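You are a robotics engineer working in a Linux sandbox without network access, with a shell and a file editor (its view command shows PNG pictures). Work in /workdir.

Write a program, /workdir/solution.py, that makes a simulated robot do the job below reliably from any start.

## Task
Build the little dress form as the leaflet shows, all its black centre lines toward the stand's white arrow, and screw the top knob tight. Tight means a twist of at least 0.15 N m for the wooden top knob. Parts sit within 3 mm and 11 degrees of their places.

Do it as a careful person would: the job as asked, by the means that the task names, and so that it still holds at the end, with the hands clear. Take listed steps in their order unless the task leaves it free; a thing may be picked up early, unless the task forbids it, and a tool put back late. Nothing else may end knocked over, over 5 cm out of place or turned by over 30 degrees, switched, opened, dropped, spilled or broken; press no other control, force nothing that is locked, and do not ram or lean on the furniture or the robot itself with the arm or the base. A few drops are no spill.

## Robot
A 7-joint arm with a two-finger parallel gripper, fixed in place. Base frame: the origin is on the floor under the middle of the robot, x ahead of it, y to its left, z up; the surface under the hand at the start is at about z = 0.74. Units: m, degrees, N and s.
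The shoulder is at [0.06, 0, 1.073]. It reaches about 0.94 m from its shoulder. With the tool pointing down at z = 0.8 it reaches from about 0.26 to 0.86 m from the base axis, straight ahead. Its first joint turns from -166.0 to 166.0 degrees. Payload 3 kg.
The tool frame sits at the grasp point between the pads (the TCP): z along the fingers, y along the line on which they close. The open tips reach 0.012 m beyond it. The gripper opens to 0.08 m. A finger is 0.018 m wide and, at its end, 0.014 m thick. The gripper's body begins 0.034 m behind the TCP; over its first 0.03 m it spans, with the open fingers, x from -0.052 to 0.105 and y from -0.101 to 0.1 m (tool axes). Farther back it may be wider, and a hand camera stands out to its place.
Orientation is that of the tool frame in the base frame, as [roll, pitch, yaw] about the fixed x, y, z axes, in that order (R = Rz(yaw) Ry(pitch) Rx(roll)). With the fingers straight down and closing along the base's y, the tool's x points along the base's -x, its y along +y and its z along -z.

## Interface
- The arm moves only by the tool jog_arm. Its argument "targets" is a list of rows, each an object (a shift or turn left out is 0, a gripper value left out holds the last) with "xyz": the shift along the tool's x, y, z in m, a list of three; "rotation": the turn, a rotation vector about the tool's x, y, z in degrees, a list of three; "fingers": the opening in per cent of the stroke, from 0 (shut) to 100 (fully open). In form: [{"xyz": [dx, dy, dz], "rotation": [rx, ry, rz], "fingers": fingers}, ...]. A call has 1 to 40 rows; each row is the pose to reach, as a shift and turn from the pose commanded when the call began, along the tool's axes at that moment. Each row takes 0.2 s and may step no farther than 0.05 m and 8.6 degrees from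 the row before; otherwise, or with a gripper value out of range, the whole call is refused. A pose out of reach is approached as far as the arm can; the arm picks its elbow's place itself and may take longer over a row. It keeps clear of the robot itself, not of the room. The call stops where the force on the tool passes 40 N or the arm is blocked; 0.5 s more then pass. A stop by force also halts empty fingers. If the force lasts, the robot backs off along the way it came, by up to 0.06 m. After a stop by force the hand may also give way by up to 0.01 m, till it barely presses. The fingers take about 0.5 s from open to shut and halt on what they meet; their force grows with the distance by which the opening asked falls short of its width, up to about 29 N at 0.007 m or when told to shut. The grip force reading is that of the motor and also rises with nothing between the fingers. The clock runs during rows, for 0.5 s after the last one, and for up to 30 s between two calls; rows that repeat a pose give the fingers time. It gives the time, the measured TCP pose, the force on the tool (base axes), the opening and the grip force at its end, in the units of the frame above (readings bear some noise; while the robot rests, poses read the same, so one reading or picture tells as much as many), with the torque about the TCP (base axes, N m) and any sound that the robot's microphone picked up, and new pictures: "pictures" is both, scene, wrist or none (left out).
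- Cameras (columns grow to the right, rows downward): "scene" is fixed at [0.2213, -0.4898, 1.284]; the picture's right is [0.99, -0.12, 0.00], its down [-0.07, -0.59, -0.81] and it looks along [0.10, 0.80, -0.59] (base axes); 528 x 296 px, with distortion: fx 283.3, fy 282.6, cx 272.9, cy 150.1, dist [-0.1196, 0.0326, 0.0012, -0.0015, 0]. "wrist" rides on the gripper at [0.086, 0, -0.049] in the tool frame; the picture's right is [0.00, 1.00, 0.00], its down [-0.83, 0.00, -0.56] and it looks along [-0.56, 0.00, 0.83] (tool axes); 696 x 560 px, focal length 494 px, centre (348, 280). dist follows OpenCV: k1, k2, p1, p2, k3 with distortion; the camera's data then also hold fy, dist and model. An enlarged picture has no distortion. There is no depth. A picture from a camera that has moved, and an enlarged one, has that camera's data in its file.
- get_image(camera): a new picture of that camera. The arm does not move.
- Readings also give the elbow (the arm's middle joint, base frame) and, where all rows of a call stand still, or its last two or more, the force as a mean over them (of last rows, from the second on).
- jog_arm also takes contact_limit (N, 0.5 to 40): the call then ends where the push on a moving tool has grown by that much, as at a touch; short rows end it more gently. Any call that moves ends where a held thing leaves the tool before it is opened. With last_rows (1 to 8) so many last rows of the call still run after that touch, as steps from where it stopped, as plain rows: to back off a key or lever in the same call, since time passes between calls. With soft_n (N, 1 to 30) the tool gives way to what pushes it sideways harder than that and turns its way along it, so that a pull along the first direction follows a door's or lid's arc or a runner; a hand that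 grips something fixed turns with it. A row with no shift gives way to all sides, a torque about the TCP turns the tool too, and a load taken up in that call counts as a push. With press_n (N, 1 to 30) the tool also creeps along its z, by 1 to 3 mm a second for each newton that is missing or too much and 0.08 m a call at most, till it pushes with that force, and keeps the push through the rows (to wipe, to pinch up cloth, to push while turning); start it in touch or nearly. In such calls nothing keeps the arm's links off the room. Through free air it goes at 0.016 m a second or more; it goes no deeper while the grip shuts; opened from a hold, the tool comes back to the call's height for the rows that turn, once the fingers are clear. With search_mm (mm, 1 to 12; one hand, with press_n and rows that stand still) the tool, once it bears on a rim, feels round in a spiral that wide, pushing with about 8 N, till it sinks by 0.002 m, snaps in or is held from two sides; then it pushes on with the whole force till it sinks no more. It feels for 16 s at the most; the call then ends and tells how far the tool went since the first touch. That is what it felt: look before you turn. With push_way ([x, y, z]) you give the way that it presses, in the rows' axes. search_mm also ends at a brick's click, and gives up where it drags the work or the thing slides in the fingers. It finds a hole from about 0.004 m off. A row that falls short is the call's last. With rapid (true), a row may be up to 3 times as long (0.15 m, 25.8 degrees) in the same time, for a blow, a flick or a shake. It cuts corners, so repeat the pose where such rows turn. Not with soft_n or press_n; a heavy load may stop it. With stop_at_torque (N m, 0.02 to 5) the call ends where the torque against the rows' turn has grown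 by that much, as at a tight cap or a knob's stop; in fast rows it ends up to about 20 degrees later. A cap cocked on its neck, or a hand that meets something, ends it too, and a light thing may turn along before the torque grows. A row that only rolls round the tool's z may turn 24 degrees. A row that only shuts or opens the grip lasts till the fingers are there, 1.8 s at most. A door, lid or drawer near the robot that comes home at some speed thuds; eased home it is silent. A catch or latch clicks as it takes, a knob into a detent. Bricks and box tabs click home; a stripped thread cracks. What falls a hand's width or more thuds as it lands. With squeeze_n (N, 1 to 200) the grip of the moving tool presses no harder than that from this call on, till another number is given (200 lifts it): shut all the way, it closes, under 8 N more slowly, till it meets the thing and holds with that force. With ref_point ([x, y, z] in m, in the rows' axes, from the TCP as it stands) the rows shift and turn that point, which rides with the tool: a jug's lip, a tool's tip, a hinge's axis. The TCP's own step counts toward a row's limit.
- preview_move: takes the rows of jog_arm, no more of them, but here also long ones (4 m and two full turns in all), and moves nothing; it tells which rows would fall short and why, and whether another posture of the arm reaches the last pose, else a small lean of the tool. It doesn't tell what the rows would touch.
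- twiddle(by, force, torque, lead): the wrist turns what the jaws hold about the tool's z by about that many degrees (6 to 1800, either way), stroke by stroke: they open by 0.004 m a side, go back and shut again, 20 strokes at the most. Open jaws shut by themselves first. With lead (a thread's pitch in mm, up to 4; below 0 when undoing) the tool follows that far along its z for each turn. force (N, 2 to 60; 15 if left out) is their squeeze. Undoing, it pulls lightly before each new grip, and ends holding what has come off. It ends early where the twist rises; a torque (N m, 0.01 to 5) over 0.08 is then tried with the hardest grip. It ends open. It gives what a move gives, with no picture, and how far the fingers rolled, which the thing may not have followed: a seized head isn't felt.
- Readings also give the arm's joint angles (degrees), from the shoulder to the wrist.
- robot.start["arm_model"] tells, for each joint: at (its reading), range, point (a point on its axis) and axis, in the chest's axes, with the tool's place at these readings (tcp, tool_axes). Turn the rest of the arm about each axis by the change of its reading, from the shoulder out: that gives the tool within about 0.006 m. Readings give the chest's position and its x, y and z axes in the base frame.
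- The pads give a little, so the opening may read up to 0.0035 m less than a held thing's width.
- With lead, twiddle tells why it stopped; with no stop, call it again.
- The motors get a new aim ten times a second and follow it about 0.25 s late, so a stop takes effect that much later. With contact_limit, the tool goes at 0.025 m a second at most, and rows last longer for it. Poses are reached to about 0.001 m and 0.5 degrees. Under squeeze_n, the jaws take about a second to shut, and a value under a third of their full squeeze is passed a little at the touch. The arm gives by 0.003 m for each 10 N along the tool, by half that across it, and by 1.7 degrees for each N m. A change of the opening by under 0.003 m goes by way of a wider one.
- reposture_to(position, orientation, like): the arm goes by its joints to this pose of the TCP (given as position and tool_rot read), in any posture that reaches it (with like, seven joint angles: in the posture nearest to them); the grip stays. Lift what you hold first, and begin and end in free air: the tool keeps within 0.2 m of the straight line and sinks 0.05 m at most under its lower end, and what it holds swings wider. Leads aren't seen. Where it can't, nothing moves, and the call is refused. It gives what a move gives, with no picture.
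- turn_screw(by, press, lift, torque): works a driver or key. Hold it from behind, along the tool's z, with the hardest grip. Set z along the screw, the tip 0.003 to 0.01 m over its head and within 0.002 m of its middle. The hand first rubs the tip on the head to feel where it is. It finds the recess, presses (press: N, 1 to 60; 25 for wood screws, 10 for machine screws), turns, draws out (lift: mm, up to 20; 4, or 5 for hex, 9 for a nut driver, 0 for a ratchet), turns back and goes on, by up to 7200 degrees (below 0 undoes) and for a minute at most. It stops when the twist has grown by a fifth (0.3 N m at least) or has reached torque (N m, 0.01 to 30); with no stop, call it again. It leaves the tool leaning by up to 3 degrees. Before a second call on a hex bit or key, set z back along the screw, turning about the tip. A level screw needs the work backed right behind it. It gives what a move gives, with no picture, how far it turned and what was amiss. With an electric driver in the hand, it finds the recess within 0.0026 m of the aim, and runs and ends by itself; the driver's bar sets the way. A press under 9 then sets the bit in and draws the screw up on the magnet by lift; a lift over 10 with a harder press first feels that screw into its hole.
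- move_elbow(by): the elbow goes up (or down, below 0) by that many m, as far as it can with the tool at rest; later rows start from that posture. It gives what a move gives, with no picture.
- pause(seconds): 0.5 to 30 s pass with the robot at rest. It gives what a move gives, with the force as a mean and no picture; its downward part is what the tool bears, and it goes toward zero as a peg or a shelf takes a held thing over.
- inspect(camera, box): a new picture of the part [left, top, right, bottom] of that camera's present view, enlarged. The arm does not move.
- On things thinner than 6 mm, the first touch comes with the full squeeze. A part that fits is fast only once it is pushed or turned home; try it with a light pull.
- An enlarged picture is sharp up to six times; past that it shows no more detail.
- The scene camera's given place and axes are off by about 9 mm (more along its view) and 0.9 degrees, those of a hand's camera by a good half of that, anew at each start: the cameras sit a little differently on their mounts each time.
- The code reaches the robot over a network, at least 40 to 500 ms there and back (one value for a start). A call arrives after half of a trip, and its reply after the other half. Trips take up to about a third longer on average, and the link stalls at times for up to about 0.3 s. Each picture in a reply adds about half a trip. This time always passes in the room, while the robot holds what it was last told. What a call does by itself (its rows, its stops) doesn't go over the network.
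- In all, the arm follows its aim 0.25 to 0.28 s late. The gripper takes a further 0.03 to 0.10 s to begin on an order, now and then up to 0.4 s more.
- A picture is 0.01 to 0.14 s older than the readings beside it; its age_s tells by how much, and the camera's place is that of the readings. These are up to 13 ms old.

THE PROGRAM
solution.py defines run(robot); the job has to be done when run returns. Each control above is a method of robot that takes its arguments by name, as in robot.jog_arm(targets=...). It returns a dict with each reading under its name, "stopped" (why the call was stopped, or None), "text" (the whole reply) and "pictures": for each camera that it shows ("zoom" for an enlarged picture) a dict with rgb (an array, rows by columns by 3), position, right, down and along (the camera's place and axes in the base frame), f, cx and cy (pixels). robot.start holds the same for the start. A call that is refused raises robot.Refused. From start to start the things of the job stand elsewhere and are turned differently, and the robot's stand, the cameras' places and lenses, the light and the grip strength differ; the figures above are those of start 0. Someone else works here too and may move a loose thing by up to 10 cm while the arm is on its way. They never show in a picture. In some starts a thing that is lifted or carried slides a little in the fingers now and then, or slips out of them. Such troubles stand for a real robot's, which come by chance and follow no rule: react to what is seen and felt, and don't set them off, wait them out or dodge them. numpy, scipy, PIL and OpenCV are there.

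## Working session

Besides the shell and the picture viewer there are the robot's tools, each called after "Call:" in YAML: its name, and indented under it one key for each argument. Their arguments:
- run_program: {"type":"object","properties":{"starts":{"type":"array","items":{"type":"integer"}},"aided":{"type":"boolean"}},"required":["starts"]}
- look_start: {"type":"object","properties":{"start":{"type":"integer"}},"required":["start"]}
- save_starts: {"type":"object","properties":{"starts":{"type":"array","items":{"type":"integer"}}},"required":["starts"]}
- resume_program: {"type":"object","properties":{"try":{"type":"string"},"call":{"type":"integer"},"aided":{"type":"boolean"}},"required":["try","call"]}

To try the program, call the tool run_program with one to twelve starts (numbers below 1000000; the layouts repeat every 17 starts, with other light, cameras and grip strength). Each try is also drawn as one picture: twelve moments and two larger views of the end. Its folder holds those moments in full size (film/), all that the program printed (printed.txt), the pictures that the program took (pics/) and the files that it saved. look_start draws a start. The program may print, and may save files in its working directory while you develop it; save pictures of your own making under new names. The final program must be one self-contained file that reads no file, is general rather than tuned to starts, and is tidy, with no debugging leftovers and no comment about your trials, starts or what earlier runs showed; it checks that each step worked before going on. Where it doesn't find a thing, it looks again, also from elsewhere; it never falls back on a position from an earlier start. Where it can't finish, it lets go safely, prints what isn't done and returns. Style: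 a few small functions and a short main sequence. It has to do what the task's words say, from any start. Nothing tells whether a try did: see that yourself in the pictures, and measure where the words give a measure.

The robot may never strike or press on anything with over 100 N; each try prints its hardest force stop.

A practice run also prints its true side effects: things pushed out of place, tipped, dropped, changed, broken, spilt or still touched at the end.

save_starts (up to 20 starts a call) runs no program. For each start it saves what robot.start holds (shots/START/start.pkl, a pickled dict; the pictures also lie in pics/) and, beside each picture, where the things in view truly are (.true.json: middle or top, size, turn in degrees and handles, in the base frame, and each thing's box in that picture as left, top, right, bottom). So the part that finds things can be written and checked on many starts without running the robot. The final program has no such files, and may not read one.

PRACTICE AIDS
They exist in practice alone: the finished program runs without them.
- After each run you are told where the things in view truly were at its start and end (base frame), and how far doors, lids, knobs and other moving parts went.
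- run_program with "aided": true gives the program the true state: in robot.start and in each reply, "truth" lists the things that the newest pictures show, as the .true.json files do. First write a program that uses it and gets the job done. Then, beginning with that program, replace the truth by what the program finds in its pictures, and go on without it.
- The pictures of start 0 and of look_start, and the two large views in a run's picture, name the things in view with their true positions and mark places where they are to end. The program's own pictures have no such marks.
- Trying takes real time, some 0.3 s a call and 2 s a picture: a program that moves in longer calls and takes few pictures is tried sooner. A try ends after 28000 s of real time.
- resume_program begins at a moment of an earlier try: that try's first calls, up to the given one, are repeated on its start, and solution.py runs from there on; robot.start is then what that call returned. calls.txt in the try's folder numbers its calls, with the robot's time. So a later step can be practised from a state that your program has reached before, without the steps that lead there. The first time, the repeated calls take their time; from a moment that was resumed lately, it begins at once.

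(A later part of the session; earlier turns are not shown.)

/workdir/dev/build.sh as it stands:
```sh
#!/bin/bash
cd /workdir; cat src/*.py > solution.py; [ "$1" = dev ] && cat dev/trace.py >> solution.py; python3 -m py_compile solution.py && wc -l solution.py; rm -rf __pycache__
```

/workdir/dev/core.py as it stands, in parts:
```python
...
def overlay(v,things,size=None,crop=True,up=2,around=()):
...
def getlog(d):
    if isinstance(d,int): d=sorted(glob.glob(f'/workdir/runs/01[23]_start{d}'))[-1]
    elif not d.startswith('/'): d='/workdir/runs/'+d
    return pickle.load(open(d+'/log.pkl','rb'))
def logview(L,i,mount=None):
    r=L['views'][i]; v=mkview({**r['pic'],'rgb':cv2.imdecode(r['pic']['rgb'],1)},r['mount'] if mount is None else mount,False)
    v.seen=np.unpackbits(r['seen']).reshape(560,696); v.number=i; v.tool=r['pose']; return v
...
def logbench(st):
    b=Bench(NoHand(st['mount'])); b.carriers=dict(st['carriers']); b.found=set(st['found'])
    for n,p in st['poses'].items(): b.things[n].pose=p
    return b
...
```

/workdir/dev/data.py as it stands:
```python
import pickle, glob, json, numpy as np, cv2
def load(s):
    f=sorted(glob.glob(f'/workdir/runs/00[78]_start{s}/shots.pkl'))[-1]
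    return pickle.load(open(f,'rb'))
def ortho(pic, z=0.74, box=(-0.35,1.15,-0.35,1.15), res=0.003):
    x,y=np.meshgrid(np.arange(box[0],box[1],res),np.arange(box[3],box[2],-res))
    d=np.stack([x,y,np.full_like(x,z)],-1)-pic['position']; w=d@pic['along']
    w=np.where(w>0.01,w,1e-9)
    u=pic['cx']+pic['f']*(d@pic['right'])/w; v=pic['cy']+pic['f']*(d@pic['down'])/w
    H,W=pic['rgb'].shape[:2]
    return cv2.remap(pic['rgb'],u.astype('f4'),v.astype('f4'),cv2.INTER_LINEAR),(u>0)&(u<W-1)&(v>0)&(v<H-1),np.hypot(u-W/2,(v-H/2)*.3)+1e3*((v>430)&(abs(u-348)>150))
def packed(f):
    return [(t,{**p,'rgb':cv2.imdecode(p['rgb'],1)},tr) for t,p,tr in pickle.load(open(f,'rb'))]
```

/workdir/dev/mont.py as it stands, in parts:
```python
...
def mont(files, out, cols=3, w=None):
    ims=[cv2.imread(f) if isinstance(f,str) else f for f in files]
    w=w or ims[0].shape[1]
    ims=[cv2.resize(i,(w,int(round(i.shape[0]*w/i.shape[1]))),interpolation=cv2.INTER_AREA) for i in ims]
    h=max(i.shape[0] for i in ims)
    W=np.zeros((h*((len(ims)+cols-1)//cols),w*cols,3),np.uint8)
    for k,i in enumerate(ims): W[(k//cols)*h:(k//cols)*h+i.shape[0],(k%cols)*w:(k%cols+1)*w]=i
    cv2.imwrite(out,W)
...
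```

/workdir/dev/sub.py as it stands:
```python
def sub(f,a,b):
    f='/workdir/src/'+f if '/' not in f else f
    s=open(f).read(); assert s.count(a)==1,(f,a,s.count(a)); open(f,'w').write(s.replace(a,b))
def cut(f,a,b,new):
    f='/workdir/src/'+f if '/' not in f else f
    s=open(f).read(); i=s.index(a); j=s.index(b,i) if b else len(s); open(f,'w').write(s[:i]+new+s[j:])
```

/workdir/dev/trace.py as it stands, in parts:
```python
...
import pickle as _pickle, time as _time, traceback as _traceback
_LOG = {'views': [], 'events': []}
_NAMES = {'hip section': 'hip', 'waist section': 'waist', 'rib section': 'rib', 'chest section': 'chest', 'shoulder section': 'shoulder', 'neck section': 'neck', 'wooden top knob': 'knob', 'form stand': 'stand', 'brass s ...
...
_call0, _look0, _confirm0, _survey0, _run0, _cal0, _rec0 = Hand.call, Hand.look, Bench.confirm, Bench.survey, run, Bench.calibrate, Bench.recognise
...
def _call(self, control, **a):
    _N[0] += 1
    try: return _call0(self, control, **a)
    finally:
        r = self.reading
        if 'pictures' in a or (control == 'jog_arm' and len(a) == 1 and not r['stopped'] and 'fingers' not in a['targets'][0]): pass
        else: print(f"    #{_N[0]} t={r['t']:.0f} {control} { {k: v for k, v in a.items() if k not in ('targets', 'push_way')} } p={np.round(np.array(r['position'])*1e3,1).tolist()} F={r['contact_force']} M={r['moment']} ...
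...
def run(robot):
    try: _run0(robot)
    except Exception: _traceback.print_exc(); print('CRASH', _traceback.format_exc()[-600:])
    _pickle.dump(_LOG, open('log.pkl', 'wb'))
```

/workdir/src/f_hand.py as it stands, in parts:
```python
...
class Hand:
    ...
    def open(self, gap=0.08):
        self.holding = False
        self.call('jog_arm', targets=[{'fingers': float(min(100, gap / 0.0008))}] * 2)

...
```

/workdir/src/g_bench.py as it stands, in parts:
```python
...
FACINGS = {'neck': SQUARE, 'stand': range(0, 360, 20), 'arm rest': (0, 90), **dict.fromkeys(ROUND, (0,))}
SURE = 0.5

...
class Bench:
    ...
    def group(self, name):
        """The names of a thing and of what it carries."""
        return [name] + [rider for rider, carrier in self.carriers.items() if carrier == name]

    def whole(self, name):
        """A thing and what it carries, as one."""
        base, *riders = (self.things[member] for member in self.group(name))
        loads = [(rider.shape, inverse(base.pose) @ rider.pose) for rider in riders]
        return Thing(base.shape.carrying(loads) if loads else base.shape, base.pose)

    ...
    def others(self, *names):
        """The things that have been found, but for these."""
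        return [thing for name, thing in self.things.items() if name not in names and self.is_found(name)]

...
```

```bash
cd /workdir && cat >> dev/core.py <<'E'
def evpic(L,k,size=420,raw=False):
    e=L['events'][k]; b=logbench(e['before']); t=b.whole(e['name']); t.pose=e['pose']; out=[]
    for i in e['views'][-3:]:
        v=logview(L,i); out.append(overlay(v,[t],size,around=b.others(*b.group(e['name']))))
        if raw: out.append(cv2.resize(overlay(v,[],None,False,1),(size,size)))
    return out
E
cat > dev/t.py <<'E'
exec(open('dev/core.py').read())
ims=[]
for d in ('015_start51','015_start55'):
    L=getlog(d); ims+=evpic(L,55,500)+evpic(L,56,500,True)
mont(ims,'m.png',3,500)
E
python3 dev/t.py; cut -c1-230 runs/015_start51/printed.txt | head -40; cat dev/mont.py
```

```text
  mount [ 3.24 -4.24  8.86] [-0.13  0.21  0.56] 9 views [0.68]
  e0 #20 confirm brass ring v[6, 7, 8] ok 0.60 (577.6,186.2,748.0) yaw -50.6 tilt 0.0 step [-0.5 -0.3  0. ] [0. 0. 0.] | err [-0.4 -0.8] dz 0.0 dyaw -89.6 ttilt 0
  e1 #20 confirm steel ring v[6, 7, 8] ok 0.61 (622.0,131.6,748.0) yaw -50.6 tilt 0.0 step [ 0.4 -0.7  0. ] [0. 0. 0.] | err [-1.  -1.4] dz 0.0 dyaw -89.6 ttilt 0
  missing True
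  mount [ 3.54 -3.49  6.99] [-0.13  0.15  0.57] 9 views [0.78, 0.77, 0.74, 0.72, 0.66, 0.78, 0.71, 0.76, 0.74, 0.84]
  e2 survey 38s table (666.0,-234.0,740.0) yaw 45.0 tilt 0.0 [0.585 1.389]
    #21 t=80 jog_arm {} p=[334.1, 221.3, 1080.6] F=[0.1, 1.0, 0.5] M=[0.04, 0.02, -0.02] gap=0.061 j7=-125.3 stop=None
  e3 #24 confirm brass ring v[9] ok 0.61 (578.7,185.8,748.0) yaw -50.6 tilt 0.0 step [0.1 0.2 0. ] [ 0.  0. -0.] | err [ 0.7 -1.2] dz 0.0 dyaw -89.6 ttilt 0
  e4 #26 confirm brass ring v[10] ok 0.52 (578.4,186.9,748.0) yaw -50.6 tilt 0.0 step [-1.   0.5  0. ] [ 0.  0. -0.] | err [ 0.4 -0.1] dz 0.0 dyaw -89.6 ttilt 0
    #27 t=93 jog_arm {} p=[579.5, 185.4, 800.2] F=[-0.2, 0.3, -0.4] M=[0.01, 0.01, 0.0] gap=0.061 j7=51.9 stop=None
    #32 t=99 jog_arm {'contact_limit': 4} p=[578.4, 186.8, 755.9] F=[0.0, 0.9, 0.1] M=[0.03, -0.01, 0.0] gap=0.061 j7=51.2 stop=None
    #33 t=100 jog_arm {} p=[578.4, 186.8, 756.0] F=[-0.1, -0.4, -0.8] M=[0.01, 0.03, -0.06] gap=0.0431 j7=51.2 stop=None
  e5 #37 confirm brass ring v[11] NO 0.42 (353.1,223.5,1002.1) yaw -69.7 tilt 0.1 step [ 1.9  0.8 -1.2] [-0.  0.  0.] | err [ 1.1 -1.5] dz -0.9 dyaw -89.7 ttilt 0
    #42 t=117 jog_arm {'contact_limit': 3} p=[577.7, 185.5, 756.0] F=[0.5, 1.0, 0.0] M=[-0.01, -0.03, -0.01] gap=0.0431 j7=51.3 stop=stopped in row 2: the force on the tool changed by as much as was asked; the commanded pose now l
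    #43 t=118 jog_arm {} p=[577.6, 185.5, 755.9] F=[-0.3, -0.7, -0.3] M=[-0.01, -0.02, -0.02] gap=0.0609 j7=51.3 stop=None
brass ring: it lies badly in the fingers
  e6 #65 confirm rib v[18, 19, 20] ok 0.79 (197.6,372.8,740.0) yaw -132.3 tilt 0.0 step [ 0.1 -0.1  0. ] [ 0.   0.  -0.2] | err [ 0.6 -1.2] dz 0.0 dyaw -0.3 ttilt 0
  e7 #65 confirm hip v[18, 19, 20] ok 0.77 (341.1,418.7,740.0) yaw 143.8 tilt 0.0 step [0.1 0.1 0. ] [ 0.   0.  -0.1] | err [ 0.1 -1.3] dz 0.0 dyaw -0.2 ttilt 0
  e8 #65 confirm ring rest v[18, 19, 20] ok 0.64 (599.3,161.0,740.0) yaw -50.5 tilt 0.0 step [-0.2  0.   0. ] [0. 0. 0.] | err [ 0.3 -1. ] dz 0.0 dyaw 0.5 ttilt 0
  e9 #65 confirm shoulder v[18, 19, 20] ok 0.72 (495.7,335.2,740.0) yaw 1.5 tilt 0.0 step [0.  0.1 0. ] [ 0.   0.  -0.2] | err [ 0.7 -0.8] dz 0.0 dyaw -0.5 ttilt 0
  e10 #65 confirm stand v[18, 19, 20] ok 0.66 (352.4,225.2,740.0) yaw -69.7 tilt 0.0 step [-0. -0.  0.] [ 0.   0.  -0.1] | err [ 0.4 -0.8] dz 0.0 dyaw 0.3 ttilt 0
  e11 #65 confirm chest v[18, 19, 20] ok 0.78 (674.2,-54.0,740.0) yaw -154.0 tilt 0.0 step [-0.1 -0.1  0. ] [ 0.   0.  -0.1] | err [ 0.2 -1. ] dz -0.0 dyaw 0.0 ttilt 0
  e12 #65 confirm arm rest v[18, 19, 20] ok 0.71 (711.8,223.9,740.0) yaw 131.9 tilt 0.0 step [0.3 0.  0. ] [0.  0.  0.1]
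  e13 #65 confirm neck v[18, 19, 20] ok 0.76 (437.1,449.8,740.0) yaw -126.4 tilt 0.0 step [ 0.  -0.2  0. ] [0.  0.  1.3] | err [ 0.1 -1.2] dz 0.0 dyaw -0.4 ttilt 0
  e14 #65 confirm knob v[18, 19, 20] ok 0.75 (206.0,528.2,740.0) yaw 7.9 tilt 0.0 step [0.4 0.1 0. ] [ 0.  0. -0.] | err [ 1.  -0.8] dz 0.0 dyaw 11.9 ttilt 0
  e15 #65 confirm waist v[18, 19, 20] ok 0.83 (495.9,73.0,740.0) yaw -38.6 tilt 0.0 step [-0.2  0.1  0. ] [0. 0. 0.] | err [-0.1 -1. ] dz 0.0 dyaw 0.4 ttilt 0
  e16 #65 confirm brass ring v[18, 19, 20] NO 0.07 (352.7,226.9,1003.3) yaw -69.7 tilt 0.1 step [-1.4  1.6 -0. ] [-0.  0.  0.] | err [-224.3   40.9] dz 255.3 dyaw -109.7 ttilt 0
  e17 #65 confirm brass ring v[18, 19, 20] ok 0.66 (577.8,184.3,747.6) yaw -50.5 tilt 0.0 step [ 0.3 -1.8 -0.4] [0. 0. 0.] | err [ 0.8 -1.7] dz -0.4 dyaw -90.5 ttilt 0
  e18 #65 confirm steel ring v[18, 19, 20] ok 0.66 (622.9,131.6,748.0) yaw -50.5 tilt 0.0 step [-0.1  0.3  0. ] [0. 0. 0.] | err [-0.1 -1.4] dz 0.0 dyaw -89.5 ttilt 0
  missing True
  mount [ 3.52 -3.05  6.89] [-0.06  0.14  0.57] 9 views [0.8, 0.78, 0.75, 0.73, 0.67, 0.78, 0.71, 0.76, 0.75, 0.84]
  e19 survey 7s table (666.0,-234.0,740.0) yaw 45.0 tilt 0.0 [0.585 1.584]
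    #66 t=177 jog_arm {} p=[327.0, 226.1, 1079.9] F=[0.0, 0.3, -0.7] M=[0.01, -0.01, -0.02] gap=0.0609 j7=-124.3 stop=None
  e20 #69 confirm brass ring v[21] ok 0.62 (578.0,183.9,747.6) yaw -50.5 tilt 0.0 step [ 0.5 -0.1  0. ] [0. 0. 0.] | err [ 1.  -2.1] dz -0.4 dyaw -90.5 ttilt 0
  e21 #71 confirm brass ring v[22] ok 0.55 (577.9,184.7,747.6) yaw -50.5 tilt 0.0 step [-0.7  0.5  0. ] [ 0.  0. -0.] | err [ 0.9 -1.3] dz -0.4 dyaw -90.5 ttilt 0
    #72 t=190 jog_arm {} p=[577.3, 184.6, 801.0] F=[0.0, 0.4, -0.1] M=[-0.02, 0.0, 0.0] gap=0.0609 j7=50.2 stop=None
    #77 t=196 jog_arm {'contact_limit': 4} p=[578.3, 185.2, 755.2] F=[0.0, -0.1, 0.5] M=[0.03, 0.0, 0.03] gap=0.0609 j7=49.3 stop=None
    #78 t=197 jog_arm {} p=[578.3, 185.2, 755.3] F=[0.3, -0.6, -0.1] M=[-0.04, -0.01, 0.02] gap=0.043 j7=49.3 stop=None
  e22 #82 confirm brass ring v[23] NO 0.42 (353.6,223.1,1003.6) yaw -69.7 tilt 0.2 step [ 2.3  0.6 -1. ] [0. 0. 0.] | err [ 1.6 -2.9] dz -0.4 dyaw -90.7 ttilt 0
    #87 t=216 jog_arm {'contact_limit': 3} p=[578.8, 182.9, 755.4] F=[-0.2, -0.6, 0.8] M=[0.0, -0.01, -0.01] gap=0.043 j7=48.2 stop=stopped in row 2: the force on the tool changed by as much as was asked; the commanded pose now li
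import sys, cv2, numpy as np
def mont(files, out, cols=3, w=None):
    ims=[cv2.imread(f) if isinstance(f,str) else f for f in files]
    w=w or ims[0].shape[1]
    ims=[cv2.resize(i,(w,int(round(i.shape[0]*w/i.shape[1]))),interpolation=cv2.INTER_AREA) for i in ims]
    h=max(i.shape[0] for i in ims)
    W=np.zeros((h*((len(ims)+cols-1)//cols),w*cols,3),np.uint8)
    for k,i in enumerate(ims): W[(k//cols)*h:(k//cols)*h+i.shape[0],(k%cols)*w:(k%cols+1)*w]=i
    cv2.imwrite(out,W)
if __name__=='__main__':
    mont(sys.argv[4:], sys.argv[1], int(sys.argv[2]), int(sys.argv[3]))
```

View /workdir/m.png

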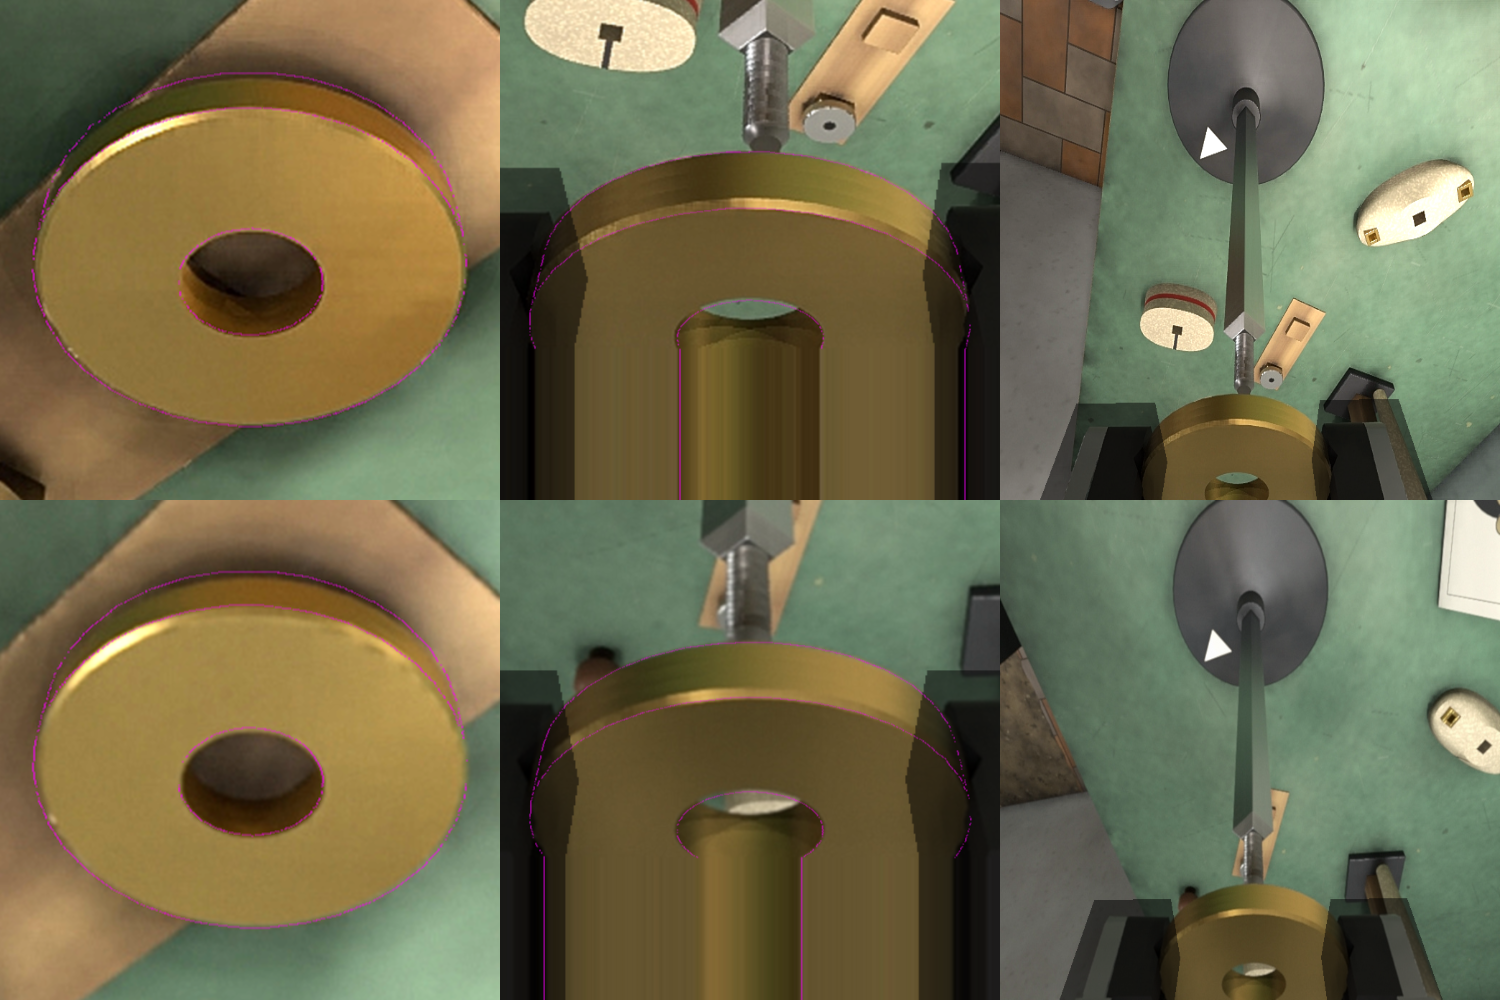

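```bash
cd /workdir && ls runs/015_start51; sed -n 24,34p runs/015_start51/calls.txt | cut -c1-400; du -sh runs/*|tail -5
```

```text
calls.txt
film
film.png
log.pkl
pics
printed.txt
solution.py
24 88.2 s jog_arm
25 91.1 s jog_arm
26 92.2 s jog_arm
27 93.2 s jog_arm
28 94.0 s jog_arm
29 94.8 s jog_arm
30 95.5 s jog_arm
31 96.3 s jog_arm
32 98.6 s jog_arm
33 100.1 s jog_arm
34 103.3 s jog_arm
11M	runs/013_start49
11M	runs/013_start50
5.5M	runs/014_start43
37M	runs/015_start51
32M	runs/015_start55
```

```bash
cd /workdir && python3 - <<'E'
exec(open('dev/sub.py').read())
sub('g_bench.py',"SURE = 0.5","SURE = 0.33")
sub('/workdir/dev/trace.py',"_LOG = {'views': [], 'events': []}","_LOG = {'views': [], 'events': [], 'calls': []}")
sub('/workdir/dev/trace.py',"        r = self.reading\n","        r = self.reading; _LOG['calls'].append((control, a, {k: v for k, v in r.items() if k not in ('pictures', 'truth')}))\n")
sub('/workdir/dev/trace.py',"    try: _run0(robot)","    _LOG['start'] = {k: v for k, v in robot.start.items() if k != 'pictures'}\n    try: _run0(robot)")
E
dev/build.sh dev
```

```text
1332 solution.py
```

Call:
run_program:
  starts: [51,55]
  aided: true

```text
start 51: the program ran to its end; ended at 762 s after 368 calls; force stops 0; side effects: none; picture: runs/016_start51/film.png
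truly, at the start (base frame, m): form stand middle [0.352, 0.226, 0.864], turned 20.0 degrees; brass seat ring middle [0.578, 0.187, 0.751], turned 129.0 degrees; hip section middle [0.341, 0.42, 0.758], turned -126.0 degrees; waist section middle [0.496, 0.074, 0.756], turned 51.0 degrees; rib section middle [0.197, 0.374, 0.754], turned -42.0 degrees; chest section middle [0.674, -0.053, 0.756], turned -64.0 degrees; shoulder section middle [0.495, 0.336, 0.755], turned 92.0 degrees; neck section middle [0.437, 0.451, 0.75], turned -36.0 degrees; steel neck ring middle [0.623, 0.133, 0.751], turned 129.0 degrees; padded arm middle [0.732, 0.202, 0.835], turned -48.0 degrees; padded arm middle [0.691, 0.248, 0.835], turned 132.0 degrees; wooden top knob middle [0.205, 0.529, 0.755], turned 86.0 degrees; ring rest middle [0.599, 0.162, 0.744], turned -51.0 degrees; arm rest middle [0.711, 0.225, 0.82], turned -48.0 degrees
truly, at the end (base frame, m): form stand middle [0.352, 0.226, 0.864], turned 20.0 degrees; hip section middle [0.352, 0.226, 0.814], turned 21.0 degrees; waist section middle [0.352, 0.226, 0.848], turned 21.0 degrees; rib section middle [0.352, 0.227, 0.878], turned 20.0 degrees; chest section middle [0.352, 0.226, 0.908], turned 20.0 degrees; shoulder section middle [0.352, 0.226, 0.939], turned 20.0 degrees; neck section middle [0.352, 0.227, 0.964], turned 20.0 degrees; steel neck ring middle [0.624, 0.131, 0.751], turned 129.0 degrees; padded arm middle [0.732, 0.202, 0.835], turned -48.0 degrees; padded arm middle [0.691, 0.248, 0.835], turned 132.0 degrees; wooden top knob middle [0.205, 0.529, 0.755], turned 86.0 degrees; white fence bar middle [-0.226, 0.778, 0.748], turned -45.0 degrees; press bed middle [-0.109, 0.895, 0.817], turned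 -45.0 degrees; ram plate middle [-0.382, 0.962, 0.746], turned -45.0 degrees; blue cross bar middle [-0.318, 1.025, 0.748], turned -45.0 degrees
m rest v[72, 73, 74] ok 0.70 (711.7,224.1,740.0) yaw 131.7 tilt 0.0 step [ 0.1 -0.1  0. ] [ 0.   0.  -0.1]
  e76 #333 confirm knob v[72, 73, 74] ok 0.74 (206.3,527.9,740.0) yaw 159.1 tilt 0.0 step [-0.4 -0.3  0. ] [ 0.  0. -0.] | err [ 1.3 -1.1] dz 0.0 dyaw 163.1 ttilt 0
  missing True
  mount [ 3.44 -4.34  7.76] [-0.22  0.15  0.58] 9 views [0.37, 0.63, 0.75, 0.71, 0.74]
  e77 survey 5s table (666.3,-234.2,740.0) yaw 45.1 tilt 0.0 [0.586 1.573]
    #334 t=678 jog_arm {} p=[326.9, 227.2, 1080.6] F=[-0.5, -0.1, 0.9] M=[0.01, 0.0, 0.01] gap=0.0599 j7=-117.1 stop=None
  e78 #337 confirm steel ring v[75] ok 0.36 (-208.4,757.7,740.0) yaw -35.3 tilt 0.0 step [4.2 1.3 0. ] [ 0.  0. -0.] | err [-832.4  626.7] dz -8.0 dyaw -74.3 ttilt 0
  e79 #339 confirm steel ring v[76] NO 0.21 (-208.1,753.6,740.0) yaw -35.3 tilt 0.0 step [ 2.7 -3.1  0. ] [ 0. -0. -0.] | err [-832.1  622.6] dz -8.0 dyaw -74.3 ttilt 0
steel ring: the steel ring is no longer where it was
  e80 #361 confirm steel ring v[83, 84, 85] ok 0.40 (-212.9,758.8,740.0) yaw -35.3 tilt 0.0 step [-4.2 -1.7  0. ] [ 0. -0. -0.] | err [-836.9  627.8] dz -8.0 dyaw -74.3 ttilt 0
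  e81 #361 confirm stand v[83, 84, 85] ok 0.64 (352.1,225.1,740.0) yaw -70.2 tilt 0.0 step [ 0.1 -0.1  0. ] [ 0.  0. -0.] | err [ 0.1 -0.9] dz 0.0 dyaw -0.2 ttilt 0
  e82 #361 confirm ring rest v[83, 84, 85] ok 0.74 (599.1,161.1,740.0) yaw -50.5 tilt 0.0 step [ 0.  -0.1  0. ] [0. 0. 0.] | err [ 0.1 -0.9] dz -0.0 dyaw 0.5 ttilt 0
  e83 #361 confirm arm rest v[83, 84, 85] ok 0.70 (711.7,223.9,740.0) yaw 131.7 tilt 0.0 step [-0.   0.1  0. ] [ 0.   0.  -0.1]
  e84 #361 confirm knob v[83, 84, 85] ok 0.74 (206.2,527.9,740.0) yaw -160.2 tilt 0.0 step [-0.2  0.   0. ] [ 0.  0. -0.] | err [ 1.2 -1.1] dz 0.0 dyaw -156.2 ttilt 0
  missing True
  mount [ 3.57 -4.09  7.45] [-0.19  0.15  0.6 ] 9 views [0.41, 0.64, 0.75, 0.71, 0.73]
  e85 survey 5s table (666.3,-234.2,740.0) yaw 45.1 tilt 0.0 [0.586 1.584]
    #362 t=749 jog_arm {} p=[327.3, 225.5, 1080.0] F=[-0.4, 0.0, 0.2] M=[0.0, 0.01, 0.0] gap=0.0599 j7=-105.6 stop=None
  e86 #365 confirm steel ring v[86] ok 0.33 (-208.6,761.3,740.0) yaw -62.9 tilt 0.0 step [-0.1  4.9  0. ] [-0.  0. -0.] | err [-832.6  630.3] dz -8.0 dyaw -101.9 ttilt 0
  e87 #367 confirm steel ring v[87] NO 0.24 (-206.5,758.1,740.0) yaw -62.9 tilt 0.0 step [3.9 0.5 0. ] [-0.  0. -0.] | err [-830.5  627.1] dz -8.0 dyaw -101.9 ttilt 0
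steel ring: the steel ring is no longer where it was
Not done: steel ring, knob, first arm, second arm.

start 55: the program ran to its end; ended at 994 s after 398 calls; force stops 0; side effects: none; picture: runs/016_start55/film.png
truly, at the start (base frame, m): form stand middle [0.154, 0.466, 0.864], turned 35.0 degrees; brass seat ring middle [0.354, 0.445, 0.751], turned 158.0 degrees; hip section middle [-0.033, 0.511, 0.758], turned -135.0 degrees; waist section middle [0.554, 0.315, 0.756], turned 180.0 degrees; rib section middle [-0.161, 0.527, 0.754], turned -118.0 degrees; chest section middle [0.6, 0.422, 0.756], turned 66.0 degrees; shoulder section middle [0.299, 0.669, 0.755], turned 48.0 degrees; neck section middle [0.01, 0.402, 0.75], turned 45.0 degrees; steel neck ring middle [0.419, 0.418, 0.751], turned 158.0 degrees; padded arm middle [0.498, 0.57, 0.835], turned -6.0 degrees; padded arm middle [0.436, 0.576, 0.835], turned 174.0 degrees; wooden top knob middle [0.449, 0.328, 0.755], turned 49.0 degrees; dress form leaflet middle [-0.023, 0.719, 0.873], turned 1.0 degrees
truly, at the end (base frame, m): form stand middle [0.154, 0.466, 0.864], turned 35.0 degrees; hip section middle [0.154, 0.466, 0.814], turned 35.0 degrees; waist section middle [0.154, 0.466, 0.848], turned 35.0 degrees; rib section middle [0.154, 0.466, 0.878], turned 35.0 degrees; chest section middle [0.153, 0.465, 0.908], turned 33.0 degrees; shoulder section middle [0.154, 0.466, 0.939], turned 35.0 degrees; neck section middle [0.154, 0.465, 0.964], turned 35.0 degrees; steel neck ring middle [0.154, 0.465, 0.977], turned 120.0 degrees; padded arm middle [0.498, 0.57, 0.835], turned -6.0 degrees; padded arm middle [0.436, 0.576, 0.835], turned 174.0 degrees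; wooden top knob middle [-0.022, 0.599, 0.754], turned -73.0 degrees; dress form leaflet middle [-0.023, 0.719, 0.873], turned 1.0 degrees; yellow fly weight middle [-0.255, 0.57, 0.753], turned 180.0 degrees
5 stop=None
  e86 #363 confirm knob v[82] NO 0.00 (-21.1,597.7,740.0) yaw 21.6 tilt 0.0 step [-0. -0.  0.] [-0.  0. -0.] | err [ 0.9 -1.3] dz 4.0 dyaw -175.4 ttilt 90
    #364 t=903 jog_arm {} p=[-21.8, 598.3, 1074.7] F=[0.0, -0.1, 1.1] M=[0.02, -0.04, 0.03] gap=0.0598 j7=18.3 stop=None
  e87 #366 confirm knob v[83] NO 0.00 (-21.1,597.7,740.0) yaw 21.6 tilt 0.0 step [-0. -0.  0.] [ 0.  0. -0.] | err [ 0.9 -1.3] dz 4.0 dyaw -175.4 ttilt 90
    #367 t=909 jog_arm {} p=[-21.6, 597.3, 1073.4] F=[-0.1, 0.2, 0.1] M=[-0.02, -0.02, 0.0] gap=0.0598 j7=19.2 stop=None
  e88 #369 confirm knob v[84] NO 0.00 (-21.1,597.7,740.0) yaw 21.6 tilt 0.0 step [-0. -0.  0.] [ 0. -0. -0.] | err [ 0.9 -1.3] dz 4.0 dyaw -175.4 ttilt 90
knob: the knob is no longer where it was
  e89 #388 confirm arm rest v[90, 91, 92] ok 0.75 (466.6,573.6,740.0) yaw 173.7 tilt 0.0 step [0.1 0.  0. ] [0.  0.  0.1] | err [-0.4  0.6] dz 0.0 dyaw 179.7 ttilt 0
  e90 #388 confirm ring rest v[90, 91, 92] ok 0.83 (383.5,433.2,740.0) yaw -22.1 tilt 0.0 step [-0.1 -0.   0. ] [ 0.   0.  -0.1] | err [-0.5  0.2] dz 0.0 dyaw -0.1 ttilt 0
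  e91 #388 confirm knob v[90, 91, 92] ok 0.58 (-21.3,598.0,740.0) yaw 21.6 tilt 0.0 step [-0.1  0.4  0. ] [ 0. -0. -0.] | err [ 0.7 -1. ] dz 4.0 dyaw -175.4 ttilt 90
  e92 #388 confirm stand v[90, 91, 92] ok 0.64 (153.0,466.0,740.0) yaw -54.5 tilt 0.0 step [-0.1 -0.1  0. ] [0. 0. 0.] | err [-1.  0.] dz -0.0 dyaw 0.5 ttilt 0
  missing True
  mount [ 0.01 -2.1   5.96] [-0.11 -0.34  0.36] 8 views [0.75, 0.83, 0.58, 0.65]
  e93 survey 5s table (783.1,245.4,740.0) yaw 89.2 tilt 0.0 [0.59  1.234]
    #389 t=974 jog_arm {} p=[134.2, 450.8, 1080.2] F=[0.4, 0.9, 0.3] M=[0.0, 0.01, 0.01] gap=0.0598 j7=-111.1 stop=None
  e94 #392 confirm knob v[93] NO 0.00 (-21.3,597.7,740.0) yaw 56.7 tilt 0.0 step [-0. -0.  0.] [ 0.  0. -0.] | err [ 0.7 -1.3] dz 4.0 dyaw -140.3 ttilt 90
    #393 t=985 jog_arm {} p=[-21.5, 598.8, 1073.7] F=[-0.2, 0.5, 0.6] M=[0.01, 0.01, -0.01] gap=0.0598 j7=30.6 stop=None
  e95 #395 confirm knob v[94] NO 0.00 (-21.3,597.7,740.0) yaw 56.7 tilt 0.0 step [-0. -0.  0.] [ 0.  0. -0.] | err [ 0.7 -1.3] dz 4.0 dyaw -140.3 ttilt 90
    #396 t=991 jog_arm {} p=[-21.0, 597.9, 1074.8] F=[0.3, 0.3, -0.2] M=[0.0, -0.03, 0.01] gap=0.0598 j7=31.1 stop=None
  e96 #398 confirm knob v[95] NO 0.00 (-21.3,597.7,740.0) yaw 56.7 tilt 0.0 step [-0.  0.  0.] [-0.  0. -0.] | err [ 0.7 -1.3] dz 4.0 dyaw -140.3 ttilt 90
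knob: the knob is no longer where it was
Not done: knob, first arm, second arm.
```

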